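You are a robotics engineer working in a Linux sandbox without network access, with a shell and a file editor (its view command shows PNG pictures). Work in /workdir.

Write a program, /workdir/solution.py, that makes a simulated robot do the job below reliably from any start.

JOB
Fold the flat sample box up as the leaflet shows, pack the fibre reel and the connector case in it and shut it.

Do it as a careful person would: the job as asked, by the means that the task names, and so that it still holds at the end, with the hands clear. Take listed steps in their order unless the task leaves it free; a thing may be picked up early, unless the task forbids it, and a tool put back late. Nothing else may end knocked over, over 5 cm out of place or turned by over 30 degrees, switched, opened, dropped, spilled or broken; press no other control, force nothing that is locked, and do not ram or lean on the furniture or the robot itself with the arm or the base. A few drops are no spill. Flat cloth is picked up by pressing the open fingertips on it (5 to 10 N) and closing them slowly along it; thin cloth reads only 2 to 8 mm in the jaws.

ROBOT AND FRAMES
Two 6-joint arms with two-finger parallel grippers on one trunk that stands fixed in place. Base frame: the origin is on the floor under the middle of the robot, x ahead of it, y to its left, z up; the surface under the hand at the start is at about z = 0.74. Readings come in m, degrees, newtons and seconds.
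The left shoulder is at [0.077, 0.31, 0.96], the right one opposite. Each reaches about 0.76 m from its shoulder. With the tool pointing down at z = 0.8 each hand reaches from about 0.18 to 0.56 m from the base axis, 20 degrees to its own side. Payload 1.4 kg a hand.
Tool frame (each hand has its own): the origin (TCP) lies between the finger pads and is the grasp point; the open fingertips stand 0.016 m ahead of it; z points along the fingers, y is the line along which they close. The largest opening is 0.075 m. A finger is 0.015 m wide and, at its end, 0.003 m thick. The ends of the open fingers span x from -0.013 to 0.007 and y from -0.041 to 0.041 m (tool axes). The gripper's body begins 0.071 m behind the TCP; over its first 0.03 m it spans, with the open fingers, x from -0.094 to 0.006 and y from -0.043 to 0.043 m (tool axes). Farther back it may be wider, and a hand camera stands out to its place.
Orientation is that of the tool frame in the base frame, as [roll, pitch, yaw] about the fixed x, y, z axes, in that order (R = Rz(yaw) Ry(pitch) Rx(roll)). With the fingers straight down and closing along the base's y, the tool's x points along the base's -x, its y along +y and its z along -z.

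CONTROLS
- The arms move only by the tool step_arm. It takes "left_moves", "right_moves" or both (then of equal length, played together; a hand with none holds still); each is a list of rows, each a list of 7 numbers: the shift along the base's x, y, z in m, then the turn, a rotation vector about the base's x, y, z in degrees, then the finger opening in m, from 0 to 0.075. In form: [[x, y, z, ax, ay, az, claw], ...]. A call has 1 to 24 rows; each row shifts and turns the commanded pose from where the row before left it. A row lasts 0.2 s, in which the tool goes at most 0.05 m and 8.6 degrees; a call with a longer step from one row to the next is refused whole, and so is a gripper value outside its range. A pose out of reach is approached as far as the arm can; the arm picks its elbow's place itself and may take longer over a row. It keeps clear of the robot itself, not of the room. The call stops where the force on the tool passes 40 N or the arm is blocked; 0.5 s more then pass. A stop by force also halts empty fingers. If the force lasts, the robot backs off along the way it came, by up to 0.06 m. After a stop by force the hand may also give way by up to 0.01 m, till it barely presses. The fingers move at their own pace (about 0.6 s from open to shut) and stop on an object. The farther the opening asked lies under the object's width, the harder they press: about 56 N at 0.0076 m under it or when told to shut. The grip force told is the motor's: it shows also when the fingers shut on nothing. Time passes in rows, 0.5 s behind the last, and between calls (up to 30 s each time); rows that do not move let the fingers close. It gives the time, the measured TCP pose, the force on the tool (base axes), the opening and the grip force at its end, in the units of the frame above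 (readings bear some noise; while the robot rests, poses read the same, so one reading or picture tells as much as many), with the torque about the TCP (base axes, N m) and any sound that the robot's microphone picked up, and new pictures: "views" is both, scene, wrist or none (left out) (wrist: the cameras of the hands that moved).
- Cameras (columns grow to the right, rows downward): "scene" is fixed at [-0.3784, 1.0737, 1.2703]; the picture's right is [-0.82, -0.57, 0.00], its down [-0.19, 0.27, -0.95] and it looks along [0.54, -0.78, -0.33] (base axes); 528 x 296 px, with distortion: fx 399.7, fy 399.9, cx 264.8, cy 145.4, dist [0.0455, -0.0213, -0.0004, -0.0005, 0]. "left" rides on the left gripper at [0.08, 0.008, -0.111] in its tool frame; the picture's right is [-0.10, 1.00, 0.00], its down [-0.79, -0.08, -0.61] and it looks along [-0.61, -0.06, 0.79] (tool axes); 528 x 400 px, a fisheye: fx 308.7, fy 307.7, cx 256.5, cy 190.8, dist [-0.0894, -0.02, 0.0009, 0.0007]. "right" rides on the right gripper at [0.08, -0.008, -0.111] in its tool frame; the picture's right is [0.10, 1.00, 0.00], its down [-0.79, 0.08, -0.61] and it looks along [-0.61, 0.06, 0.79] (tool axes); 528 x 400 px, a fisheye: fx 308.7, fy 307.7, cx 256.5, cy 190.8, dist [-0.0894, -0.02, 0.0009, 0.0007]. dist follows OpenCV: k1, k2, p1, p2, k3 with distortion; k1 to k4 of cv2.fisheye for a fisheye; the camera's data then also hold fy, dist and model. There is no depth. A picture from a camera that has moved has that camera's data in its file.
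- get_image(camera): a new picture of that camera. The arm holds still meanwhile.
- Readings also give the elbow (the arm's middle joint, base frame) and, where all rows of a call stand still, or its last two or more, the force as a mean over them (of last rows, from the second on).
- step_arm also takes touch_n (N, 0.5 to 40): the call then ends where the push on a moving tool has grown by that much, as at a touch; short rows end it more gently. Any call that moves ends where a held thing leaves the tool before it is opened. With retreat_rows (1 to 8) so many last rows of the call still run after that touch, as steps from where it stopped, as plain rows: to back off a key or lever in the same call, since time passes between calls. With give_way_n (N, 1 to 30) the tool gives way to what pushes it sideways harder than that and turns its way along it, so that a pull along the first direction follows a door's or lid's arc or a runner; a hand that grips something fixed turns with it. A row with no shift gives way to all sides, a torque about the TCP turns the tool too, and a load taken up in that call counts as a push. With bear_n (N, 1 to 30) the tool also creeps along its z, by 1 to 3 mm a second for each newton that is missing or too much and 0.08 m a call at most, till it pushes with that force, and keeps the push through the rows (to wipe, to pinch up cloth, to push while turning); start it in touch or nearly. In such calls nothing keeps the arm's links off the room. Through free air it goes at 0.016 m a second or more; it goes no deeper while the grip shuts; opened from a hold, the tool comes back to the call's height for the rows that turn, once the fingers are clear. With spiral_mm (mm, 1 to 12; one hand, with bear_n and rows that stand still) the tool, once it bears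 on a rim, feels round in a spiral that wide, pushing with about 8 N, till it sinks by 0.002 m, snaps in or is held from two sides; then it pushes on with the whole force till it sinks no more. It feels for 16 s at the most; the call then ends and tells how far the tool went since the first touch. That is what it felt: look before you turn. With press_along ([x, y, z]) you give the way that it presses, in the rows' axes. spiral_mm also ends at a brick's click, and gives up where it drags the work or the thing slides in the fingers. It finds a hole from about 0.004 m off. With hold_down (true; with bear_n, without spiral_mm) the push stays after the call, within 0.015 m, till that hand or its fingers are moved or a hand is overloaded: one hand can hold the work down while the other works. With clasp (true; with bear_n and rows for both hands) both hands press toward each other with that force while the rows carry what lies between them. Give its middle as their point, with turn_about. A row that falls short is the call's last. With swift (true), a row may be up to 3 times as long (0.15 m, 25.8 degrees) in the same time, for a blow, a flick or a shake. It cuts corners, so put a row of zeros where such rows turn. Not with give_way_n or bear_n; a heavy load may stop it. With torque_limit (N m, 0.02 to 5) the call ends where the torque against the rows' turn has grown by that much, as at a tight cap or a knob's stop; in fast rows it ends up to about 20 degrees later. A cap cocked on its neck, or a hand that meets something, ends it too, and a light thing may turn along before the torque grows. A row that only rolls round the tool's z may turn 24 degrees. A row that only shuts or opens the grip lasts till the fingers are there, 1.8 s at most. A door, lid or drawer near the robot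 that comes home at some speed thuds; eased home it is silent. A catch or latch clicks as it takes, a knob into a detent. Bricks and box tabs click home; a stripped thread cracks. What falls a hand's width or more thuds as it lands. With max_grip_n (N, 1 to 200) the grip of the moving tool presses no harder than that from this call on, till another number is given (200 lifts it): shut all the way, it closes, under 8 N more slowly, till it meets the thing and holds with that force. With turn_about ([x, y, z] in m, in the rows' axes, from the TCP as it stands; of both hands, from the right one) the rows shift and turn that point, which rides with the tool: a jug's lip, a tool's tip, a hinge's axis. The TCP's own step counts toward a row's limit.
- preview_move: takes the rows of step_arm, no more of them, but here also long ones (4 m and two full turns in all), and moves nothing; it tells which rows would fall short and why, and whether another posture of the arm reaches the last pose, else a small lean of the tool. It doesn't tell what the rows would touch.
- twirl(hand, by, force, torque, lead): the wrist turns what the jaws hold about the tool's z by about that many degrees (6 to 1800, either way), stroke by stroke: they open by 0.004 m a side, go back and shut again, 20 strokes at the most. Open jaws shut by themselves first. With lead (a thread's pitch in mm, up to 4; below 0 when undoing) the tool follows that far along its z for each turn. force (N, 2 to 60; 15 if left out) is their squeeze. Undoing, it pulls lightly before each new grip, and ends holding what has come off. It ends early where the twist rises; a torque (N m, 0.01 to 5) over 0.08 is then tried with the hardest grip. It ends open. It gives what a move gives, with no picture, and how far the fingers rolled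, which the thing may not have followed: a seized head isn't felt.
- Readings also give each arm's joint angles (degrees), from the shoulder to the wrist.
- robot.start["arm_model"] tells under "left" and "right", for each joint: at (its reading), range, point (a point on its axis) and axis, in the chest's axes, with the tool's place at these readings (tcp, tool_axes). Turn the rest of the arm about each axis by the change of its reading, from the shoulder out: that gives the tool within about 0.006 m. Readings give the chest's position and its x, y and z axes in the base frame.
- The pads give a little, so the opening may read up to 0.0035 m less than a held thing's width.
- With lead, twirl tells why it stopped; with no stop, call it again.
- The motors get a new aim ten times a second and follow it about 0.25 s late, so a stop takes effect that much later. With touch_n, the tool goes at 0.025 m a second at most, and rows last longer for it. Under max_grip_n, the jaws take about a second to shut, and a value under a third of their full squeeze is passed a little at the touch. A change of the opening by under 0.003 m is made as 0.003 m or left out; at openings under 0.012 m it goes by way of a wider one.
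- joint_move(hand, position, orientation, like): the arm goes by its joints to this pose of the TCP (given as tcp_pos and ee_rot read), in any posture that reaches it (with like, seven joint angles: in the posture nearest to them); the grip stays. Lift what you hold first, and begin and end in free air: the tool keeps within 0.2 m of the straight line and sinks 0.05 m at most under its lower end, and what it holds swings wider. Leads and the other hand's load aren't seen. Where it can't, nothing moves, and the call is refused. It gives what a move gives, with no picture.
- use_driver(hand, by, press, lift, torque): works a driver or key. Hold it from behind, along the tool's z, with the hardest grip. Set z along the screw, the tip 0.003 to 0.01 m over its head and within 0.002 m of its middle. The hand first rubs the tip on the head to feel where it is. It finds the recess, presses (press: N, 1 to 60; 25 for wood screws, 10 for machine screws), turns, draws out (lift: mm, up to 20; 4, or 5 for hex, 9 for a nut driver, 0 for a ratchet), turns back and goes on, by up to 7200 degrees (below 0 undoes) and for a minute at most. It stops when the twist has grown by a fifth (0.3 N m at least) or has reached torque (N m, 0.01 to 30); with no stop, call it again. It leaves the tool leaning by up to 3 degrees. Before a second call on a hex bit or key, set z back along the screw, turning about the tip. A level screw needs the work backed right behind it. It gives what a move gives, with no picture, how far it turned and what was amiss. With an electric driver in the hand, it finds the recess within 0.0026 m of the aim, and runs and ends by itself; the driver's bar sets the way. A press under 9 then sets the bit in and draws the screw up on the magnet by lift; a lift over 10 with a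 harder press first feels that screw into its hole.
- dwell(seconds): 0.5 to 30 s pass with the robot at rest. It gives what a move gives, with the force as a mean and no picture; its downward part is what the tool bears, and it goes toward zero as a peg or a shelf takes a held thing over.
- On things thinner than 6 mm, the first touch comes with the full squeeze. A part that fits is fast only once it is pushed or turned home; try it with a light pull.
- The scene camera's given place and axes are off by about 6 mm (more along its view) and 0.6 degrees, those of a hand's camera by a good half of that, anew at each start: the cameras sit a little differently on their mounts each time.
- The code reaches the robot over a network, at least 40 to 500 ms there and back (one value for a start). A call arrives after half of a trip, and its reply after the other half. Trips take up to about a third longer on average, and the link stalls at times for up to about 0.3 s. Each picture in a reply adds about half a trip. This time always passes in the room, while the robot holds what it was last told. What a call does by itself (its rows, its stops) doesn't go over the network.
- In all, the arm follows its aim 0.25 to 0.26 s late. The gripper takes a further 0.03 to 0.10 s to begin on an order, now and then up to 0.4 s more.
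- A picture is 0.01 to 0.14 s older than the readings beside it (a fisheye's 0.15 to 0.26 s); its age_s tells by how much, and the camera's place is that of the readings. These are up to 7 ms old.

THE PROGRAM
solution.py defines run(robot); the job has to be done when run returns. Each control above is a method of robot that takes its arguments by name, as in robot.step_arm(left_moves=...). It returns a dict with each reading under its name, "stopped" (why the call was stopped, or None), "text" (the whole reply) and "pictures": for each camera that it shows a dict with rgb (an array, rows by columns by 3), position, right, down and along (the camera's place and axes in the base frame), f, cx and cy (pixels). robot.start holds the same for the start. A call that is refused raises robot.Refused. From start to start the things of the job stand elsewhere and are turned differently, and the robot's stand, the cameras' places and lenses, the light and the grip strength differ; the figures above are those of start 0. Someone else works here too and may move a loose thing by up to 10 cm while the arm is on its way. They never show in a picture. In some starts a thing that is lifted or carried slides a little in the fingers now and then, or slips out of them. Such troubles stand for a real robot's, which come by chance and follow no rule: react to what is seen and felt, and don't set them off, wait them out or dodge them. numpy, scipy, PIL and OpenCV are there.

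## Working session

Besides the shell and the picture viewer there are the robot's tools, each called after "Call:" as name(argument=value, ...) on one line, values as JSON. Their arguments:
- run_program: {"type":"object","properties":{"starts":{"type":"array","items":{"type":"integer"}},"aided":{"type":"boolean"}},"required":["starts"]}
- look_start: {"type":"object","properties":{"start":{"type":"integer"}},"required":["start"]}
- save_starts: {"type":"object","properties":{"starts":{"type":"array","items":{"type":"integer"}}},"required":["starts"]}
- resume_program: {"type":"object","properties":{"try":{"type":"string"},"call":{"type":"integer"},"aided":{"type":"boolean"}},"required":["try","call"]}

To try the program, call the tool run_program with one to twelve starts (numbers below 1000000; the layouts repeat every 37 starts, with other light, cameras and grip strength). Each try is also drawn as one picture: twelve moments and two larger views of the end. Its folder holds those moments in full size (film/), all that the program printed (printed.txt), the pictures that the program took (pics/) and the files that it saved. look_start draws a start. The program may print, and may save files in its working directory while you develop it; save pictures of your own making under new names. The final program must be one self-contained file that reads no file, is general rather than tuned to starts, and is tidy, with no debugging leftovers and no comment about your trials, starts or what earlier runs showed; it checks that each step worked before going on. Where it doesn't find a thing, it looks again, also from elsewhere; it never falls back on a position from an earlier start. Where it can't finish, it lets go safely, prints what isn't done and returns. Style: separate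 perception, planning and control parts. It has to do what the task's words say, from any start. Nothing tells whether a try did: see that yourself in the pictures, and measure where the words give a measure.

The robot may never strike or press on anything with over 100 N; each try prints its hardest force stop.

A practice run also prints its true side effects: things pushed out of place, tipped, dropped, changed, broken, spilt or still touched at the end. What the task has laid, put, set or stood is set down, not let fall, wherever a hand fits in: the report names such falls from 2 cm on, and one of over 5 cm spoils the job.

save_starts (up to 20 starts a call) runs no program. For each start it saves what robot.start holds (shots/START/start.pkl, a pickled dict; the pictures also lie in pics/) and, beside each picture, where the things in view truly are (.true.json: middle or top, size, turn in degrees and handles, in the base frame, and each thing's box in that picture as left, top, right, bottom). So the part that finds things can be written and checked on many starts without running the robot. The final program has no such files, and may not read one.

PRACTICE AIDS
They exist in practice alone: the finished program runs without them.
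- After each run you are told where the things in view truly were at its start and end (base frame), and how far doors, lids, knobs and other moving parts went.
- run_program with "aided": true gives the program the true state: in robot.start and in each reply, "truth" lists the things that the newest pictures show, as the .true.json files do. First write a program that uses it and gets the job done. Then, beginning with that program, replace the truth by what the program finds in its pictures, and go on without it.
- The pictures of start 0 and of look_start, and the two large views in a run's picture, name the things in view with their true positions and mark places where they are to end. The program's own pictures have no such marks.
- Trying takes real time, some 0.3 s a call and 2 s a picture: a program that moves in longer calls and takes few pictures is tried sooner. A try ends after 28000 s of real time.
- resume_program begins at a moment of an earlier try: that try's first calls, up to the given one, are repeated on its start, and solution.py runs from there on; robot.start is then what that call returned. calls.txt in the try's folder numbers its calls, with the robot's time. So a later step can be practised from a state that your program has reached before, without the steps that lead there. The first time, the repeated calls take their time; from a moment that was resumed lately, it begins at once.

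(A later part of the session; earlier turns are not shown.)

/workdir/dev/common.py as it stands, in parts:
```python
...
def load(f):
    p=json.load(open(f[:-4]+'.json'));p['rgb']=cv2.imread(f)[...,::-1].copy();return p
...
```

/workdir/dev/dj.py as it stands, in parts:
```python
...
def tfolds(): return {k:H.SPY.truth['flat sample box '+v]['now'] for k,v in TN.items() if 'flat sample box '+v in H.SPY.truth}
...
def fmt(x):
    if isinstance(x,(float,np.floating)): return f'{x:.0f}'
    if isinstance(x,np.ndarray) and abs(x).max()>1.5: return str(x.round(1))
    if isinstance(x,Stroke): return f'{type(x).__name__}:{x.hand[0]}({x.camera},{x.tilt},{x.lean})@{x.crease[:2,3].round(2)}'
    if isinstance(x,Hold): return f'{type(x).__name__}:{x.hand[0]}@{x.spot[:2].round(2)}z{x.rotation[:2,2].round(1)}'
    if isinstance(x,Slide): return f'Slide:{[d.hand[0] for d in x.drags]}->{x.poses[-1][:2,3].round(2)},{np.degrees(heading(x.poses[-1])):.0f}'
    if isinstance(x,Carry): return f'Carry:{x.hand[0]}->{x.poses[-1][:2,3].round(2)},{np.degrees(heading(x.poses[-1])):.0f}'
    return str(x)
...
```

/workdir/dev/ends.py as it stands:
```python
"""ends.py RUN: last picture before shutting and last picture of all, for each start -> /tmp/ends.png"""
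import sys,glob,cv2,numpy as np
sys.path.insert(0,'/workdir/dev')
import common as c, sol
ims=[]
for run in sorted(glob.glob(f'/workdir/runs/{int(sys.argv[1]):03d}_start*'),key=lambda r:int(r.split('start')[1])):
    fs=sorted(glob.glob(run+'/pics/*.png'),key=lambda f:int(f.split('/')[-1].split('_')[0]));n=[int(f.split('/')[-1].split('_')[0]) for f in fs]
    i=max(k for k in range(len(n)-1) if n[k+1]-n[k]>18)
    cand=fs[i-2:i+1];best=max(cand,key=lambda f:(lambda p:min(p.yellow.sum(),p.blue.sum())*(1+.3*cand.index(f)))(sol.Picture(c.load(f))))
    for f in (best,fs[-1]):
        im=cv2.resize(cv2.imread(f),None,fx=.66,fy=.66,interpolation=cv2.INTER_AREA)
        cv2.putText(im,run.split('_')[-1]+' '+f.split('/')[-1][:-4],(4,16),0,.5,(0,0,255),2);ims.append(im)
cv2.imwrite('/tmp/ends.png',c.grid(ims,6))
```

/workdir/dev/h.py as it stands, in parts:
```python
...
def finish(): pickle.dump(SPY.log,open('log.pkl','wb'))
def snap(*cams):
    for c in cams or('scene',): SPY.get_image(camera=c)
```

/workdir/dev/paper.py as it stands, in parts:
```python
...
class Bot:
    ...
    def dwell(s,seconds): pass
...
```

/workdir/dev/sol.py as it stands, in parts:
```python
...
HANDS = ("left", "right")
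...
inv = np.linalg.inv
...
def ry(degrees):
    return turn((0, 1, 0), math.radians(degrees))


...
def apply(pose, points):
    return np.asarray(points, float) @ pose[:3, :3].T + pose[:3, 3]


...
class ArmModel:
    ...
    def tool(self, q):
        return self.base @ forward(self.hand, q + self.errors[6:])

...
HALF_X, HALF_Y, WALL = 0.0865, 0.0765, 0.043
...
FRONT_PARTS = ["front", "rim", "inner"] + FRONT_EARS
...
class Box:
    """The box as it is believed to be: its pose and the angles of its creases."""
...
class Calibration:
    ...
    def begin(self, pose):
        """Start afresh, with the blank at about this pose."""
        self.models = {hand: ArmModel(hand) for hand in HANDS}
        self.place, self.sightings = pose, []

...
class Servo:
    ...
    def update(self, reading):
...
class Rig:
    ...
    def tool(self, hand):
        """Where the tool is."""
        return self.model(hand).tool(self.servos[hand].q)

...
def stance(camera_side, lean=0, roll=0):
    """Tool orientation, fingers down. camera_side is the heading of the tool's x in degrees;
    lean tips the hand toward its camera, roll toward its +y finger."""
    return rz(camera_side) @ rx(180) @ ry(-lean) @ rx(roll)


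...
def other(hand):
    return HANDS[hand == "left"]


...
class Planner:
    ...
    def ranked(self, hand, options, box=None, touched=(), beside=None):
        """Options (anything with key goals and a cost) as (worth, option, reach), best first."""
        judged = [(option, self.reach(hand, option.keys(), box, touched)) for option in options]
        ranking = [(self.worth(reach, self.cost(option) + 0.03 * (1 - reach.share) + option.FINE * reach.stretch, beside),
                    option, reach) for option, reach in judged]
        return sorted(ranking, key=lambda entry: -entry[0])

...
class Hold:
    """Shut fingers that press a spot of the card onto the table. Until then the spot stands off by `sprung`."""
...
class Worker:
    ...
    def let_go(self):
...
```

View /tmp/ends.png

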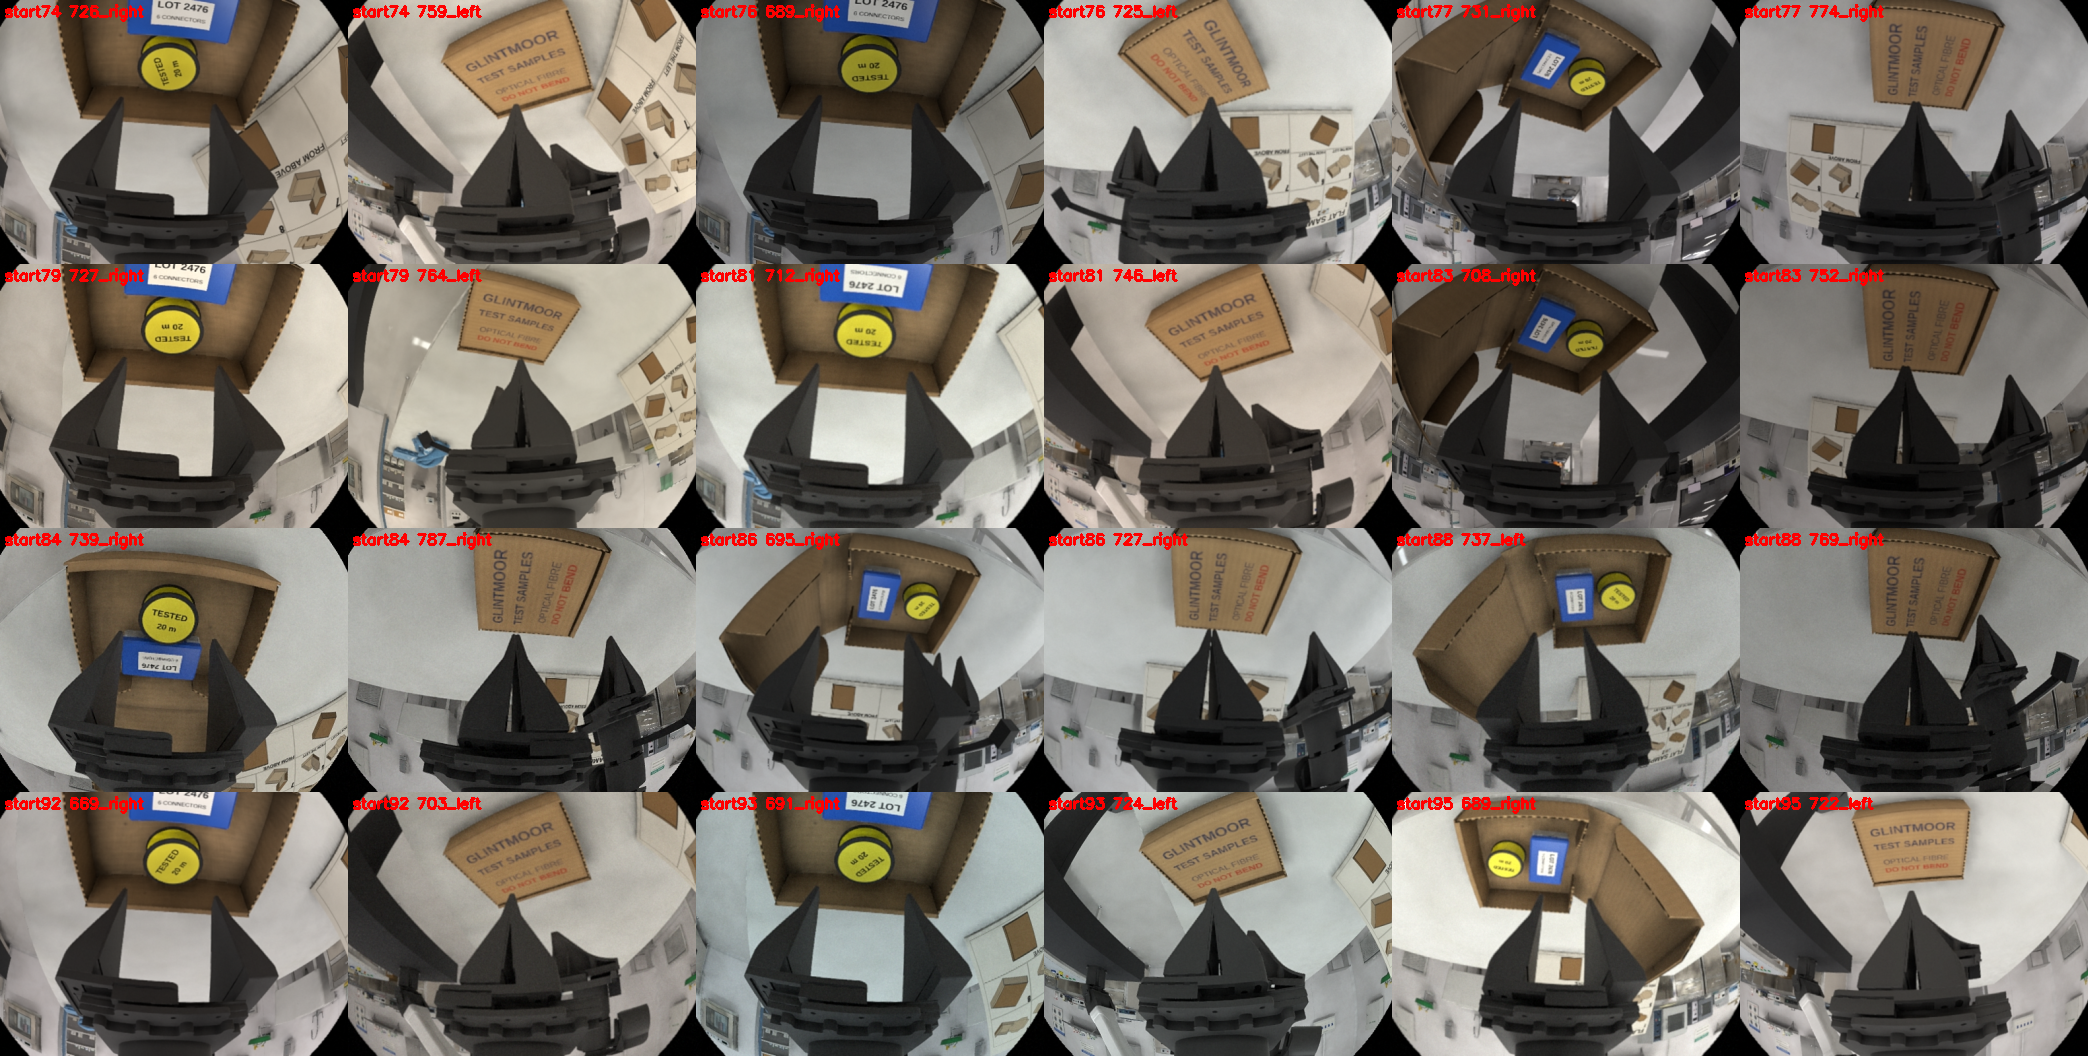

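```bash
cd /workdir; cp solution.py old/bk/solution_097.py; cat dev/tr.py; cat dev/dj.py | head -40; grep -n "def roll" -A48 src/70_act.py
```

```text
"""tr.py RUN from to: truth and tool (model) in the box frame, call by call"""
import sys,pickle,numpy as np
sys.path.insert(0,'/workdir/dev')
import h as H
from dj import *
log=pickle.load(open(f'/workdir/runs/{sys.argv[1]}/log.pkl','rb'))
class S: truth={};fresh={}
H.SPY=S;prev={}
import glob
off=IDENTITY
for n,name,kw,r,st in log:
    S.fresh={t['name']:t for t in r.get('truth',[])};S.truth.update(S.fresh)
    if 'flat sample box' not in S.truth: continue
    f=tfolds()
    if int(sys.argv[2])<=n<=int(sys.argv[3]) and name!='get_image':
        B=tpose();o=[]
        for h in HANDS:
            if h+'_moves' in kw:
                m=ArmModel(h);m.errors=st[h][2]
                q=np.radians(np.delete(r[h+'_joint angles'],2))-st[h][3]
                o.append(f"{h[0]}{len(kw[h+'_moves'])} {(1000*apply(inv(B)@m.tool(q),(0,0,TIP))).round().astype(int)} F{(B[:3,:3].T@r[h+'_force']).round().astype(int)} w{1000*r[h+'_width']:.0f}")
        print(n,*o,(1000*B[:2,3]).round().astype(int),f"{np.degrees(heading(B)):.0f} t{S.truth['flat sample box']['tilt']:.0f}",*[f'{SHORT[TN[k]]}={v:.0f}' for k,v in f.items() if abs(v-prev.get(k,0))>1.5],r.get('heard') or '',(r.get('stopped') or '')[:40])
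        for k,v in f.items():
            if abs(v-prev.get(k,0))>1.5: prev[k]=v
"""dev job: truth-based observation, logging, checkpoints"""
from h import *
import h as H, sol
TN={'front':'front wall','rim':'wall top','inner':'inner wall','back':'back wall','lid':'lid','flap':'lid flap'}
for s,w in((-1,'left'),(1,'right')):
    TN['side',s]=w+' side';TN['front ear',s]=w+' front ear';TN['back ear',s]=w+' back ear';TN['wing',s]=w+' lid wing'
def tfolds(): return {k:H.SPY.truth['flat sample box '+v]['now'] for k,v in TN.items() if 'flat sample box '+v in H.SPY.truth}
def tpose():
    T=H.SPY.truth;b=T['flat sample box'];F=H.SPY.fresh;num=0j
    for n,ax in(('front wall',-1),('back wall',1),('left side',1j),('right side',-1j)):
        t=F.get('flat sample box '+n)
        if t:
            d=np.array(t['pivot'])-b['centre'];num+=complex(d[0],d[1])/(ax*1j)+.12*complex(*t['axis'][:2])/ax
    t=F.get('flat sample box lid')
    if t and b['tilt']>1: return on_table(*t['pivot'][:2],np.angle(num))@frame((0,-LID_Y,0))
    return on_table(*b['centre'][:2],np.angle(num))
def titem(n):
    t=H.SPY.truth[{'reel':'fibre reel','case':'connector case'}[n]];return frame((*t['centre'][:2],t['foot_top_z'][0]),rz(t['yaw']))
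def fmt(x):
    if isinstance(x,(float,np.floating)): return f'{x:.0f}'
    if isinstance(x,np.ndarray) and abs(x).max()>1.5: return str(x.round(1))
    if isinstance(x,Stroke): return f'{type(x).__name__}:{x.hand[0]}({x.camera},{x.tilt},{x.lean})@{x.crease[:2,3].round(2)}'
    if isinstance(x,Hold): return f'{type(x).__name__}:{x.hand[0]}@{x.spot[:2].round(2)}z{x.rotation[:2,2].round(1)}'
    if isinstance(x,Slide): return f'Slide:{[d.hand[0] for d in x.drags]}->{x.poses[-1][:2,3].round(2)},{np.degrees(heading(x.poses[-1])):.0f}'
    if isinstance(x,Carry): return f'Carry:{x.hand[0]}->{x.poses[-1][:2,3].round(2)},{np.degrees(heading(x.poses[-1])):.0f}'
    return str(x)
WATCH=[]
SNAP={}
def note(self,*w):
    if w[0] in SNAP: snap(*SNAP[w[0]]);state(w[0])
    f=tfolds();e='='+'+'.join(f'{f[n]:.0f}' for n in WATCH) if w[0] in('prise','sweep','tuck','roll','close','lift','pinch','drive','under','propped') else ''
    print(*(map(fmt,w[1:]) if e else ['\n'+w[0],*map(fmt,w[1:])]),end=e+' | ',sep=',' if e else ' ',flush=True)
def safe_note(s,*w):
    try: note(s,*w)
    except Exception as e: print('NOTE?',w[0],repr(e))
Worker.note=safe_note;Worker.busy=None
def watch(*n): WATCH[:]=n
def state(l=''):
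    f=tfolds();B=tpose();print(f'\n[{H.SPY.n}] {l}',*[f"{SHORT[TN[k]]}={v:.0f}" for k,v in f.items() if abs(v)>.6],B[:2,3].round(3),f'{np.degrees(heading(B)):.1f}','tilt',H.SPY.truth['flat sample box']['tilt'],end=' ',flush=True)
class TrueJob(Job):
282:    def roll(self, stroke, box):
283-        """Raise the front wall, roll the inner wall over the ears and squeeze it home. Returns how many clicks were heard."""
284-        rig, hand, curled = self.rig, stroke.hand, box.curled()
285-        reached = start = 195 if curled else box.angle("front") + 0.5 * box.angle("rim")
286-        ready = stroke.pushing(start, 0)
287-        outside = 0.006 + WALL * np.cos(np.radians(box.angle("front"))) if curled else 0.014
288-        ready.pose = frame(-outside * stroke.crease[:3, 0]) @ ready.pose
289-        self.go(hand, self.above(ready, 0.05))
290-        rig.move(hand, ready)
291-        rig.settle(hand)
292-        rig.move(hand, stroke.pushing(start, float(curled)), step=0.005)
293-        if not curled:
294-            reached = self.drive(stroke, start, self.drive(stroke, start, start, 95, 32, 8), 185, 24, 5)
295-        self.follow(hand, [stroke.pushing(angle) for angle in np.r_[np.arange(reached, 208, 4), 208]], max_grip_n=15)
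296-        rig.clicks = 0
297-        for attempt in range(4):
298-            if attempt % 2 == 0 and not rig.clicks:
299-                self.squeeze_home(stroke)
300-            rig.move(hand, stroke.astride(0.014, 0.016, (0, 3)), stroke.astride(0.014, 0.016), step=0.004)
301-            self.follow(hand, [stroke.seating(0)] * 5 + [stroke.seating(tilt) for tilt in np.linspace(0, stroke.SEAT, 8)]
302-                        + [stroke.seating(stroke.SEAT)] * 2, max_grip_n=22 + 4 * attempt)
303-            self.note("roll", 1000 * stroke.tip_of(rig.tool(hand)), 10000 * rig.width(hand))
304-            if rig.clicks > 1 or rig.clicks and attempt > 1:
305-                break
306-            rig.move(hand, stroke.astride(0.014, 0.02, tilt=stroke.SEAT), stroke.astride(0.014, 0.018))
307-        rig.move(hand, stroke.astride(0.016, 0.026, tilt=stroke.SEAT), stroke.astride(0.03, 0.026),
308-                 stroke.astride(0.07, 0.026))
309-        self.note("roll")
310-        return rig.clicks
311-
312-    def squeeze_home(self, stroke):
313-        """Go down to the floor astride the half-rolled wall and squeeze its edge over the slots."""
314-        rig, hand = self.rig, stroke.hand
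315-        for press in (12, 15, 18):
316-            top = max(stroke.tip_of(rig.tool(hand))[1], 0.003)
317-            self.follow(hand, [stroke.astride(0.003 + (top - 0.003) * (1 - share), 0.029 + 0.2 * (top - 0.003) * (1 - share),
318-                                              (1.5, 5 * (1 - share) - press)) for share in np.r_[np.linspace(0, 1, 8), 1]])
319-            self.note("roll", 1000 * stroke.tip_of(rig.tool(hand)), 10000 * rig.width(hand))
320-            if stroke.tip_of(rig.tool(hand))[1] < 0.007:
321-                break
322-        self.follow(hand, [stroke.astride(0.002, 0.029, (1, -press)) for press in (8, 4, 1, 0)])
323-        self.follow(hand, [Goal(stroke.astride(0.003, width).pose, 0.0) for width in (0.024, 0.019, 0.014, *[0.01] * 5)],
324-                    max_grip_n=30)
325-        self.note("roll", 1000 * stroke.tip_of(rig.tool(hand)), 10000 * rig.width(hand))
326-
327-    def raise_back(self, stroke):
328-        """Bring the fingertips to the lid's hinge and push the back wall upright."""
329-        rig, hand = self.rig, stroke.hand
330-        self.go(hand, Goal(frame(0.04 * UP - 0.02 * stroke.crease[:3, 0]) @ stroke.ready().pose, 0.0))
```

```bash
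cd /workdir; cat > /tmp/rim.py <<'E'
import sys,pickle,glob
for run in ('096_start17','096_start23','096_start30'):
    log=pickle.load(open(f'/workdir/runs/{run}/log.pkl','rb'));prev=None;o=[];T={}
    for n,name,kw,r,st in log:
        T.update({t['name']:t for t in r.get('truth',[])})
        try: v=[T['flat sample box '+k]['now'] for k in('front wall','wall top','inner wall')]
        except KeyError: continue
        if sum(v)>255 and (prev is None or max(abs(a-b) for a,b in zip(v,prev))>.7):
            o.append(f"{n}@{r.get('time_s',0):.0f}:{v[0]:.0f}/{v[1]:.0f}/{v[2]:.0f}"+('*' if r.get('heard') else ''));prev=v
    print(run,*o)
print({k:v for k,v in T['flat sample box wall top'].items()})
print({k:v for k,v in T['flat sample box'].items()})
E
python3 /tmp/rim.py; grep -n "def shut" -A52 src/70_act.py
```

```text
096_start17 439@1009:90/70/109 440@1011:90/78/101 441@1015:91/82/99* 442@1018:89/81/98 454@1045:90/82/99 455@1048:90/81/100 458@1054:89/80/98 680@1588:91/80/98 689@1606:89/81/98
096_start23 414@989:90/70/110 415@991:90/70/108 416@995:91/80/100* 417@998:89/80/99 428@1034:90/80/100 429@1038:90/79/102 432@1046:90/78/101 647@1570:91/78/100 656@1588:90/78/100
096_start30 437@1208:88/80/87 438@1210:90/70/108 439@1214:91/80/100* 440@1218:89/80/98 546@1505:90/80/100 549@1514:89/80/99 641@1797:90/80/100 642@1801:90/80/100 643@1805:90/80/100 645@1809:89/80/99 705@1962:90/80/100 706@1966:90/80/100 709@1974:89/80/99 716@1993:91/80/99 728@2023:89/80/99
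{'name': 'flat sample box wall top', 'centre': [0.387, 0.129, 0.785], 'moves': 'turns', 'axis': [1.0, -0.01, 0.0], 'pivot': [0.387, 0.132, 0.784], 'now': 80.5, 'shut_open': [90.0, 0.0]}
{'name': 'flat sample box', 'centre': [0.387, 0.055, 0.741], 'size': [0.173, 0.153, 0.003], 'yaw': 179.0, 'tilt': 0, 'foot_top_z': [0.74, 0.743]}
355:    def shut(self, stroke, horn, hold, flap):
356-        """Push the lid over the box, lead its flap in with the other hand and press it home."""
357-        rig, hand, forward = self.rig, stroke.hand, stroke.crease[:3, 0]
358-        lid = stroke.start
359-        if lid < stroke.WAITING:
360-            self.press(hold)
361-        touch = stroke.pushing(lid, 0)
362-        back = -stroke.crease[:3, :3:2] @ stroke.axes(max(lid, 90))[1]
363-        self.go(hand, Goal(frame(0.03 * UP + 0.04 * back) @ touch.pose, 0.0))
364-        rig.move(hand, Goal(frame(0.012 * back) @ touch.pose))
365-        rig.settle(hand)
366-        rig.move(hand, touch, step=0.004)
367-        if lid < stroke.WAITING:
368-            self.drive(stroke, lid, lid, stroke.WAITING - 1, 22)
369-            lid = stroke.WAITING
370-            self.follow(hand, [stroke.pushing(lid, 0.85)] * 2)
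371-        stages, anchor = horn.stages(lid, flap), stroke.tip_of(rig.tool(hand)) - (0, WALL)
372-        if self.hold:
373-            self.hold = None
374-            rig.move(horn.hand, hold.goal(), hold.goal(0.004), step=0.004)
375-        else:
376-            self.go(horn.hand, horn.leading(stages[0], (0.04, 0.005)))
377-        rig.move(horn.hand, horn.leading(stages[0], (0.01, -0.005)), horn.leading(stages[0]), step=0.005)
378-        rig.settle(horn.hand)
379-        self.lead_flap(stroke, horn, stages, anchor)
380-        rig.move(horn.hand, *[Goal(frame(shift) @ rig.aim(horn.hand)) for shift in (0.022 * forward, 0.045 * forward + 0.05 * UP)],
381-                 step=0.005)
382-        rig.move(hand, stroke.bearing(181, (3, -15)), step=0.003)
383-        rig.robot.dwell(seconds=4)
384-        rig.move(hand, stroke.bearing(181, (0, 0)), self.above(stroke.bearing(181, (0, 0)), 0.012), step=0.003)
385-        self.rise(hand, 0.05)
386-
387-    def lead_flap(self, stroke, horn, stages, anchor):
388-        """Both hands go through the stages together. The hand on the lid tells how far the box has slid."""
389-        rig, lead, slid = self.rig, np.zeros(2), np.zeros(2)
390-        for before, stage in zip(stages, stages[1:]):
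391-            for _ in range(3):
392-                rows = np.linspace(before, stage, 7)[[1, 2, 3, 4, 5, 6, 6]]
393-                self.both({stroke.hand: [stroke.bearing(row[0], row[1:3]) for row in rows],
394-                           horn.hand: [horn.leading(row, slid + lead) for row in rows]})
395-                x, z = stroke.tip_of(rig.tool(stroke.hand)) - (0, WALL)
396-                slid[0] = np.clip(x - np.sqrt(max(anchor @ anchor - z * z, 0)), -0.012, 0.012)
397-                miss = horn.tip_of(rig.tool(horn.hand)) - stage[3:5] - slid
398-                lead = np.clip(lead - (0.5, 0.6) * np.where(miss < 0, 0.5 * miss, miss), -0.02, 0.015)
399-                self.note("close", stage[0], 1000 * slid[0], 1000 * miss)
400-                before = stage
401-                if miss[0] < 0.005 or not 159 < stage[0] < 165:
402-                    break
403-
404-    def transfer(self, move, seat, leave):
405-        """From above an item, take it, carry it and set it down. The function `seat` tells where it sits in the
406-        fingers: one that has slid in them by more than `leave` is taken back rather than over a wall."""
407-        rig, hand, item = self.rig, move.hand, move.item
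```

```bash
cd /workdir; cat dev/e4.py; sed -n 1,200p dev/h.py | grep -n "def begin" -A22; grep -n "^CK" runs/096_start30/full.txt runs/096_start23/full.txt| head -40 | tr '\n' ' '; sed -n '/^class Roll/,/^class /p' src/62_ways.py; sed -n '/^class Hold/,/^class /p' src/62_ways.py
```

```text
"""full job in dev with the real tracker; compares with the truth and saves the observations"""
import sys; sys.path.insert(0,'/workdir/dev')
from h import *
import h as H, sol
from dj import TN,tfolds,tpose,titem,fmt,note,state,WATCH
OBS=[];MODE={};CUR={}
SH={k:SHORT[v] for k,v in TN.items()}
def raw(p): return dict(rgb=p.rgb,pose=p.pose,hand=p.hand,focal=p.focal,centre=p.centre,data=p.data,hidden=np.packbits(p.hidden))
def install():
    oi=Tracker.__init__
    def init(s,before,expected,worked,rocked,latched): CUR.update(latched=dict(latched),before=(before.pose,before.folds),prior=(expected.pose,expected.folds),worked=list(worked),rocked=rocked,pics=[],fresh=set());oi(s,before,expected,worked,rocked,latched)
    Tracker.__init__=init
    of=Tracker.fit
    def fit(s,p): CUR['pics'].append(raw(p));CUR['fresh']|=set(H.SPY.fresh);return of(s,p)
    Tracker.fit=fit
    oo=Lookout.observe
    def observe(s,folds=(),name=None,**k):
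        try: return oo(s,folds,name,**k)
        finally:
          if CUR.get('pics') and 'flat sample box' in H.SPY.truth:
            snap('scene') if MODE.get('scene') else 0
            F=CUR['fresh']|set(H.SPY.fresh);b=s.planner.box;t=Box(s.off@tpose(),tfolds())
            OBS.append(dict(CUR,n=H.SPY.n,name=name or next(iter(folds),None),true=(t.pose,t.folds),fresh=F,packed={k:v.pose for k,v in s.planner.packed.items()}));CUR.clear()
            e=1000*(b.pose-t.pose)[:2,3];ey=np.degrees(wrap(heading(b.pose)-heading(t.pose)))
            o=[f"{SH[n]}={t.angle(n):.0f}"+(f"{b.angle(n)-t.angle(n):+.0f}" if abs(b.angle(n)-t.angle(n))>2.5 else '') for n in CREASES if 'flat sample box '+TN[n] in F and (abs(t.angle(n))>2.5 or abs(b.angle(n))>4)]
            print(f'\n[{H.SPY.n}]',*o,t.pose[:2,3].round(3),f'{np.degrees(heading(t.pose)):.0f} err {e[0]:.0f},{e[1]:.0f},{ey:.1f}',end=' ',flush=True)
    Lookout.observe=observe
    old=Lookout.survey
    def survey(s):
        s.off=IDENTITY
        if 'flat sample box' not in H.SPY.truth: return old(s)
        old(s);T0=tpose();s.off=s.rig.calibration.place@inv(T0);r=s.planner.room
        print('off',(1000*(s.rig.calibration.place-T0)[:2,3]).round(1),round(np.degrees(heading(s.off)),1),'edge',r.edge[0,3].round(3),'leaf',r.leaflet[:2,3].round(3),round(np.degrees(heading(r.leaflet))))
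    Lookout.survey=survey
install()
def watch_for(f):
    n=getattr(f,'args',[None])[0] if getattr(f,'args',None) else None
    WATCH[:]=[n] if n in PANELS else {'roll_front':['front','rim','inner'],'raise_back':['back','lid'],'shut':['back','lid','flap'],'fold_side':SIDES}.get(getattr(f,'__name__',''),['lid'])
class Tee:
    def __init__(s): s.f=open('full.txt','w');s.o=sys.stdout
    def write(s,t): s.f.write(t);s.f.flush()
    def flush(s): pass
def go(robot,upto=99,verbose=False):
    out=sys.stdout
    if not verbose: sys.stdout=Tee()
    spy,job,label=begin(robot);t0=time.time();c0=time.process_time();brief=[];spy.maxbad=25
    try:
        if job is None: job=Job(spy);spy.rig=job.rig;label='-1'
        for i,(n,f) in enumerate(job.steps()):
            if i<=int(label): continue
            if i>upto: break
            print(f'\n== {i} {n}');watch_for(f);assert job.attempt(n,f),'GAVE UP';print();job.lookout.pictures=job.lookout.pictures*(i==0);ck(job,str(i));brief=[f'{i}:{spy.n}']
        if upto>=15: job.worker.withdraw();spy.dwell(seconds=25);snap('scene');state('final')
    except BaseException: traceback.print_exc(limit=-3,file=sys.stdout);brief.append(traceback.format_exc(limit=-1)[-160:])
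    finally:
        sys.stdout=out;pickle.dump(OBS,open('obs.pkl','wb'))
        print(*brief,f'bad {spy.nbad} real {time.time()-t0:.0f} cpu {time.process_time()-c0:.0f}')
        if 'flat sample box' in spy.truth: state('end')
        for e in spy.log: e[3].pop('pictures',0)
        finish()
40:def begin(robot):
41-    global SPY
42-    SPY=Spy(robot)
43-    if robot.start['time_s']==0: return SPY,None,None
44-    for f in sorted(glob.glob('/workdir/runs/*/ck_*.pkl'),reverse=True):
45-        try: n,t,l,r,obj,T=pickle.load(open(f,'rb'))
46-        except Exception: continue
47-        if 'left_tcp_pos' in robot.start and abs(t-robot.start['time_s'])<3 and np.allclose(l,robot.start['left_tcp_pos'],atol=3e-3) and np.allclose(r,robot.start['right_tcp_pos'],atol=3e-3):
48-            SPY.n=n;SPY.truth={**T,**SPY.truth};rig=obj if isinstance(obj,Rig) else obj.rig;rig.robot=SPY;SPY.rig=rig
49-            print('resumed',f[14:]);return SPY,obj,os.path.basename(f)[3:-4]
50-    raise SystemExit("no checkpoint %s"%[robot.start.get(k) for k in("time_s","left_tcp_pos","right_tcp_pos")])
51-def finish(): pickle.dump(SPY.log,open('log.pkl','wb'))
52-def snap(*cams):
53-    for c in cams or('scene',): SPY.get_image(camera=c)
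runs/096_start30/full.txt:7:CK 0 call 35 runs/096_start30/full.txt:19:CK 1 call 69 runs/096_start30/full.txt:34:CK 2 call 113 runs/096_start30/full.txt:51:CK 3 call 177 runs/096_start30/full.txt:69:CK 4 call 242 runs/096_start30/full.txt:81:CK 5 call 281 runs/096_start30/full.txt:92:CK 6 call 313 runs/096_start30/full.txt:103:CK 7 call 349 runs/096_start30/full.txt:114:CK 8 call 379 runs/096_start30/full.txt:137:CK 9 call 446 runs/096_start30/full.txt:156:CK 10 call 513 runs/096_start30/full.txt:175:CK 11 call 579 runs/096_start30/full.txt:188:CK 12 call 618 runs/096_start30/full.txt:196:CK 13 call 636 runs/096_start30/full.txt:222:CK 14 call 697 runs/096_start30/full.txt:234:CK 15 call 747 runs/096_start23/full.txt:7:CK 0 call 33 runs/096_start23/full.txt:19:CK 1 call 64 runs/096_start23/full.txt:34:CK 2 call 106 runs/096_start23/full.txt:49:CK 3 call 157 runs/096_start23/full.txt:67:CK 4 call 223 runs/096_start23/full.txt:78:CK 5 call 256 runs/096_start23/full.txt:89:CK 6 call 289 runs/096_start23/full.txt:100:CK 7 call 324 runs/096_start23/full.txt:111:CK 8 call 357 runs/096_start23/full.txt:132:CK 9 call 423 runs/096_start23/full.txt:148:CK 10 call 477 runs/096_start23/full.txt:164:CK 11 call 532 runs/096_start23/full.txt:177:CK 12 call 565 runs/096_start23/full.txt:188:CK 13 call 598 runs/096_start23/full.txt:208:CK 14 call 644 runs/096_start23/full.txt:217:CK 15 call 676 class Roll(Stroke):
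    """The inner finger of the open hand raises the front wall and rolls the inner wall over,
    while the outer finger backs the front wall. The angle is that of the inner wall."""

    RIM, RADIUS, DEPTH, THICK, SEAT = 0.0068, 0.029, 0.012, 0.009, 17

    def rotation(self, angle):
        return ry(-np.interp(angle, (200, 255), (self.tilt, 0))) @ stance(self.camera, self.lean)

    def pushing(self, angle, share=1.0):
        wall = min(angle, 90)
        out, onward = self.axes(angle)
        rim = WALL * self.axes(wall)[0] + self.RIM * self.axes((wall + angle) / 2)[0]
        rotation = self.rotation(angle)
        across, up = ry(-np.interp(angle, (200, 255), (self.tilt, 0)))[::2, ::2].T
        if angle < 99 - self.tilt:
            tip = rim + (self.RADIUS + self.DEPTH) * out - self.DEPTH * self.axes(99 - self.tilt)[0]
        else:
            tip = rim + self.RADIUS * out
        pad = tip - CARD / 2 * onward - 0.003 * across * (across @ onward > 0)
        backing = pad[0] + CARD / 2 + np.interp(angle, (180, 215), (0.009, 0))
        width = 0.048 if angle < 180 else np.clip(backing / across[0], 0.0095, 0.048)
        middle = pad - across * width / 2
        lever = np.interp(angle, (80, 110), (self.length, self.RADIUS + self.RIM))
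        push = self.moment / lever * onward - np.interp(angle, (30, 70, 120), (3, 1.5, 0)) * out
        if angle > 150:
            push = np.array([max(push[0], 0) + 1, push[1]])
        pose = self.crease @ placed((middle[0], 0, middle[1]), rotation, self.MIDDLE)
        return Goal(pose, width, share * self.crease[:3, :3] @ (push[0], 0, push[1]))

    def astride(self, height, width, force=(0, 0), tilt=0):
        """The fingers on both sides of the rolled wall, the outer one at its face."""
        middle = self.crease @ frame((width / 2 - CARD / 2, 0, 0.028), ry(tilt))
        pose = middle @ placed((0, 0, height - 0.028), self.rotation(270), self.MIDDLE)
        return Goal(pose, width if width > self.THICK else 0.0, self.crease[:3, :3] @ (force[0], 0, force[1]))

    def seating(self, tilt):
        """Shut on the wall and leaning inward, the hand draws the inner wall down, and its tabs into their slots."""
        return self.astride(0.014, self.THICK, (0, -2), tilt)

    def keys(self):
        return [self.pushing(angle) for angle in (20, 90, 170)] + [self.astride(0.003, 0.029), self.seating(self.SEAT)]

    @classmethod
    def options(cls, hand, crease, length, moment):
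        for camera, lean in product((90, -90), (0, 15, -15)):
            yield cls(hand, crease, length, moment, camera, 14, lean, 0.0002 * abs(lean))


class Raise(Stroke):
class Hold:
    """Shut fingers that press a spot of the card onto the table. Until then the spot stands off by `sprung`."""

    FINE = 0.0001

    def __init__(self, hand, spot, rotation, press, cost=0.0):
        self.hand, self.spot, self.rotation, self.press, self.cost = hand, spot, rotation, press, cost
        self.corner = lowest_corner(rotation)
        self.sprung = np.zeros(3)

    def goal(self, height=0.0, force=(0, 0, 0), sprung=0.0):
        point = self.spot + height * UP + sprung * self.sprung
        return Goal(placed(point, self.rotation, self.corner), 0.0, force, self.corner)

    def pressing(self, against=(0, 0, 0)):
        """Press, and meet the level part of a force that the other hand puts on the card."""
        along = self.rotation[:, 2] * 0.3 * self.press * max(0, 1 - norm(against) / 3)
        level = (along - against) * (1, 1, 0)
        return self.goal(0, level / max(1, norm(level) / 6) - self.press * UP)

    def keys(self):
        return [self.pressing()]

    @classmethod
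    def options(cls, hand, spots, press):
        s = 1 if hand == "left" else -1
        for spot, direction, angle, camera in product(spots, (75, 105, 135), (12, 27, 40), (-90, 90, 180)):
            yield cls(hand, spot, tilted(s * direction, angle, s * (direction + camera)), press, 0.00013 * angle - 0.0004)


class Drag(Hold):
```

```bash
cd /workdir; sed -n '/    def roll(/,/    def tuck\|    def square/p' src/64_steps.py | head -70; sed -n '/    def press(/,/    def drive/p' src/70_act.py | head -70; sed -n '/    def ranked/,/^    def [a-z]*(/p' src/60_plan.py | head -40
```

```text
    def roll(self, box, name, present=None):
        spots = [box.point(x, y) for x in (-0.035, 0, 0.035) for y in (0.03, 0.05)]
        touched = ["front", "rim", "inner", ("front ear", 1), ("front ear", -1)]
        return self.level_stroke(Roll, box, name, touched, 0.06, present, spots, 12)

    def lid_strokes(self, way, hand, box):
        _, width, alongs, _, _ = FOLDS["back"]
        length = WALL + 0.005 if way is Raise else 0.085
        return [option for along in alongs for option in way.options(
            hand, box.crease("back", along), length, CREASE_MOMENT * width, box=box)]

    def raise_back(self, box, name, present=None):
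        spots = [box.point(x, y) for x in (-0.035, 0, 0.035) for y in (-0.015, 0.01)]
        return self.together(box.folded({"back": 90, "lid": 35}), lambda hand: self.lid_strokes(Raise, hand, box),
                             BACK_PARTS + SIDES, spots, 13, 0.09, present, held=[])

    def shut(self, box, name, present=None):
        planner, hand = self.planner, "left" if box.pose[1, 1] > 0 else "right"
        if box.angle("back") < 20:
            box = box.folded({"back": 35, "lid": 32})
        horns = [option for along in (0, -0.025, 0.025) for option in Shoehorn.options(other(hand), box.crease("back", along))]
        worth, stroke, horn = planner.best_pair(
            planner.ranked(hand, self.lid_strokes(Shut, hand, box), box, BACK_PARTS + SIDES)[:10],
            planner.ranked(other(hand), horns, box, FRONT_PARTS + BACK_PARTS)[:10],
            lambda a, b: 0.15 * norm(a.crease[:3, 3] - b.crease[:3, 3]) + 0.05 * abs(apply(inv(box.pose), b.crease[:3, 3])[0]))
        plan = Plan(max(worth, -1), stroke, horn and horn.hold())
        plan.horn = horn
        return plan

    def tuck(self, box, name, present=None):
    def press(self, hold):
        if hold is self.hold:
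            return
        self.let_go()
        self.make_way(hold)
        self.go(hold.hand, hold.goal(0.04 if hold.sprung.any() else 0.06, sprung=1))
        self.rig.move(hold.hand, hold.goal(0.012, sprung=1))
        self.rig.settle(hold.hand, 0.004, 1)
        self.rig.move(hold.hand, hold.goal(sprung=1), hold.goal(), hold.pressing())
        self.hold = hold

    def let_go(self):
        if self.hold:
            hold, self.hold = self.hold, None
            hold.spot = np.r_[apply(self.rig.tool(hold.hand), hold.corner)[:2], hold.spot[2]]
            if hold.sprung.any():
                self.rig.move(hold.hand, hold.goal(), hold.goal(0.003, sprung=1), step=0.004)
                self.rig.move(hold.hand, hold.goal(0.04, sprung=1), step=0.012)
            else:
                self.rig.move(hold.hand, hold.goal(), hold.goal(self.headroom(hold.hand, hold.goal().pose, 0.065)), step=0.012)

    def follow(self, hand, goals, met=0.7, **options):
        """One goal a row, while the holding hand meets a share of the force."""
        tracks = {hand: goals}
        if self.hold:
            tracks[self.hold.hand] = [self.hold.pressing(met * goal.wrench[:3]) for goal in goals]
        return self.both(tracks, **options)

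    def both(self, tracks, **options):
        """One goal a row for each hand."""
        return self.rig.play({hand: [(self.rig.joints(hand, goal.pose), goal.width, goal.wrench) for goal in track]
                              for hand, track in tracks.items()}, **options)

    def drive(self, stroke, rest, start, end, stride, tolerance=2.5):
    def ranked(self, hand, options, box=None, touched=(), beside=None):
        """Options (anything with key goals and a cost) as (worth, option, reach), best first."""
        judged = [(option, self.reach(hand, option.keys(), box, touched)) for option in options]
        ranking = [(self.worth(reach, self.cost(option) + 0.03 * (1 - reach.share) + option.FINE * reach.stretch, beside),
                    option, reach) for option, reach in judged]
        return sorted(ranking, key=lambda entry: -entry[0])

    def cost(self, option):
```

```bash
cd /workdir; cat > solution.py <<'E'
import sys; sys.path.insert(0,'/workdir/dev')
from e4 import *
def run(robot):
    spy,job,label=begin(robot);spy.maxbad=25
    w,rig,box=job.worker,job.rig,job.box
    def st(l):
        f=tfolds();print(l,*[round(f[k],1) for k in('front','rim','inner')],end=' | ')
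    for along,press,secs in ((0.0,12,1),(0.0,22,6),(0.045,28,6)):
        crease=box.crease('front',along)
        spot=apply(crease,(0.004,0,WALL+0.0015));print('spot',apply(inv(box.pose),spot).round(4))
        best=None
        for hand in HANDS:
            opts=[Hold(hand,spot,crease[:3,:3]@ry(-t)@stance(c,l),press,.0002*abs(l)+.0002*abs(t)) for c in(0,180) for l in(0,15,-15) for t in (0,10,-10)]
            r=job.planner.ranked(hand,opts,box,FRONT_PARTS)[0]
            if best is None or r[0]>best[0]: best=r
        hold=best[1];print(fmt(hold),round(best[0],3))
        w.press(hold);snap(other(hold.hand));st('press');print((1000*apply(inv(box.pose)@rig.tool(hold.hand),hold.corner)).round(1),rig.reading[hold.hand+'_force'],rig.reading.get('heard'))
        spy.dwell(seconds=secs);snap('scene');st('dwell');w.let_go();snap(hold.hand);st('free');spy.dwell(seconds=5);snap(hold.hand);st('later');print()
    finish()
E
python3 - <<'E'
import sys; sys.path.insert(0,'/workdir/dev')
import inspect,sol
for f in (sol.stance,sol.lowest_corner,sol.Box.crease): print(inspect.getsource(f))
E
```

```text
def stance(camera_side, lean=0, roll=0):
    """Tool orientation, fingers down. camera_side is the heading of the tool's x in degrees;
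    lean tips the hand toward its camera, roll toward its +y finger."""
    return rz(camera_side) @ rx(180) @ ry(-lean) @ rx(roll)

def lowest_corner(rotation):
    """The point of the shut fingertips that meets a level surface."""
    corners = np.array(list(product((-0.005, 0.007), (-0.003, 0.003), [TIP])))
    weights = np.exp(-(corners - corners[0]) @ rotation[2] / 0.0004)
    return weights @ corners / weights.sum()

    def crease(self, name, along=0):
        """Frame on a crease: x across the parent panel, y along the crease, z out of the parent."""
        parent, point, axis, _ = PANELS[name]
        local = frame(point + along * abs(np.array(axis)), np.array([cross(axis, UP), axis, UP]).T)
        return self.pose @ self.motions[parent] @ local
```

Call:
resume_program(try="096_start23", call=423, aided=true)

```text
start 23: the program crashed; ended at 1016 s after 0 calls; force stops 0; side effects: none; picture: runs/098_start23/film.png
truly, at the start (base frame, m): flat sample box middle [0.432, 0.203, 0.741], turned 8.0 degrees; fibre reel middle [0.351, -0.161, 0.753], turned -125.0 degrees; flat sample box inside top [0.432, 0.205, 0.743], turned 8.0 degrees; connector case middle [0.518, -0.162, 0.752], turned 74.0 degrees; flat sample box left side middle [0.325, 0.189, 0.741], turned to 0.0 degrees (shut 90.0, open 0.0); flat sample box left back ear middle [0.312, 0.286, 0.741], turned to 0.0 degrees (shut 90.0, open 0.0); flat sample box left front ear middle [0.338, 0.089, 0.741], turned to -0.0 degrees (shut 90.0, open 0.0); flat sample box back wall middle [0.419, 0.301, 0.741], turned to -0.0 degrees (shut 90.0, open 0.0); flat sample box front wall middle [0.445, 0.106, 0.741], turned to -0.0 degrees (shut 90.0, open 0.0); flat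 sample box wall top middle [0.448, 0.081, 0.741], turned to -0.0 degrees (shut 90.0, open 0.0); flat sample box left lid wing middle [0.309, 0.383, 0.741], turned to 0.0 degrees (shut 90.0, open 0.0); flat sample box inner wall middle [0.452, 0.057, 0.741], turned to 0.0 degrees (shut 90.0, open 0.0); flat sample box lid middle [0.407, 0.393, 0.741], turned to 0.0 degrees (shut 90.0, open 0.0); flat sample box right side middle [0.539, 0.217, 0.741], turned to 0.0 degrees (shut 90.0, open 0.0); flat sample box right back ear middle [0.526, 0.314, 0.741], turned to 0.0 degrees (shut 90.0, open 0.0); flat sample box right front ear middle [0.552, 0.118, 0.741], turned to -0.0 degrees (shut 90.0, open 0.0)
truly, at the end (base frame, m): flat sample box middle [0.371, 0.075, 0.742], turned 0.0 degrees; fibre reel middle [0.278, -0.435, 0.753], turned -125.0 degrees; flat sample box inside top [0.371, 0.076, 0.743], turned 0.0 degrees; connector case middle [0.382, -0.435, 0.752], turned 0.0 degrees; flat sample box left back ear middle [0.309, 0.146, 0.763], turned to 95.0 degrees (shut 90.0, open 0.0); flat sample box right back ear middle [0.433, 0.146, 0.763], turned to 95.3 degrees (shut 90.0, open 0.0); flat sample box back wall middle [0.371, 0.173, 0.742], turned to -0.0 degrees (shut 90.0, open 0.0); flat sample box left side middle [0.285, 0.075, 0.763], turned to 90.1 degrees (shut 90.0, open 0.0); flat sample box wall top middle [0.371, 0.001, 0.785], turned to 80.0 degrees (shut 90.0, open 0.0); flat sample box right side middle [0.457, 0.075, 0.763], turned to 90.6 degrees (shut 90.0, open 0.0); flat sample box left front ear middle [0.312, 0.001, 0.763], turned to 89.6 degrees (shut 90.0, open 0.0); flat sample box inner wall middle [0.371, 0.005, 0.765],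 turned to 98.9 degrees (shut 90.0, open 0.0); flat sample box front wall middle [0.371, -0.002, 0.763], turned to 89.4 degrees (shut 90.0, open 0.0); flat sample box lid middle [0.372, 0.262, 0.764], turned to 17.9 degrees (shut 90.0, open 0.0); flat sample box right front ear middle [0.43, 0.001, 0.763], turned to 89.6 degrees (shut 90.0, open 0.0); flat sample box left lid wing middle [0.273, 0.265, 0.764], turned to 0.1 degrees (shut 90.0, open 0.0)
truly, parts that move: flat sample box left side turns from 90 (shut) to 0 (open) degrees: 0 at the start, 0 to 159.9 on the way, 90.1 at the end; flat sample box left back ear turns from 90 (shut) to 0 (open) degrees: 0 at the start, -76.3 to 172 on the way, 95 at the end; flat sample box left front ear turns from 90 (shut) to 0 (open) degrees: -0 at the start, -76.4 to 160.9 on the way, 89.6 at the end; flat sample box back wall turns from 90 (shut) to 0 (open) degrees: -0 at the start, -2.1 to 0.9 on the way, -0 at the end; flat sample box front wall turns from 90 (shut) to 0 (open) degrees: -0 at the start, -0.2 to 90.6 on the way, 89.4 at the end; flat sample box wall top turns from 90 (shut) to 0 (open) degrees: -0 at the start, -0 to 97.2 on the way, 80 at the end; flat sample box left lid wing turns from 90 (shut) to 0 (open) degrees: 0 at the start, 0 to 0.1 on the way, 0.1 at the end; flat sample box inner wall turns from 90 (shut) to 0 (open) degrees: 0 at the start, 0 to 110 on the way, 98.9 at the end
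no checkpoint [1015.8, [0.3678, 0.1291, 0.8213], [0.3245, -0.0043, 0.891]]
```

```bash
cd /workdir; python3 - <<'E'
import sys; sys.path.insert(0,'/workdir/dev')
from e4 import *
n,t,l,r,obj,T=pickle.load(open('runs/096_start23/ck_9.pkl','rb'));print(n,t,l,r)
E
sed -n 418,426p runs/096_start23/calls.txt; sed -n 30,39p dev/h.py
```

```text
423 1012.6 [0.3674, 0.1293, 0.821] [0.3248, -0.0043, 0.8907]
418 1001.1 s step_arm
419 1005.8 s step_arm
420 1005.9 s get_image
421 1012.6 s step_arm
422 1012.8 s get_image
423 1015.8 s get_image
424 1025.2 s step_arm
425 1027.9 s step_arm
426 1029.6 s step_arm
    T=SPY.fresh;o=[f"{SHORT[n[16:]]}={t['now']:.0f}" for n,t in sorted(T.items()) if n[16:] in SHORT and abs(t['now'])>.6]
    b=T.get('flat sample box')
    print(f'[{SPY.n}] {label}:',' '.join(o),'|',(b['centre'],b['yaw'],b['tilt']) if b else '',flush=True)
def truebox():
    import common;return common.boxpose(SPY.fresh if 'flat sample box' in SPY.fresh else SPY.truth)
def ck(obj,label):
    rig=obj if isinstance(obj,Rig) else obj.rig
    r=rig.robot;rig.robot=None
    pickle.dump((SPY.n,SPY.last['time_s'],SPY.last['left_tcp_pos'],SPY.last['right_tcp_pos'],obj,SPY.truth),open(f'ck_{label}.pkl','wb'));rig.robot=r
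    print(f'CK {label} call {SPY.n}',flush=True)
```

```bash
cd /workdir; sed -i "s/abs(t-robot.start\['time_s'\])<3 /abs(t-robot.start['time_s'])<12 /" dev/h.py; grep -c "time_s'\])<12" dev/h.py
```

```text
1
```

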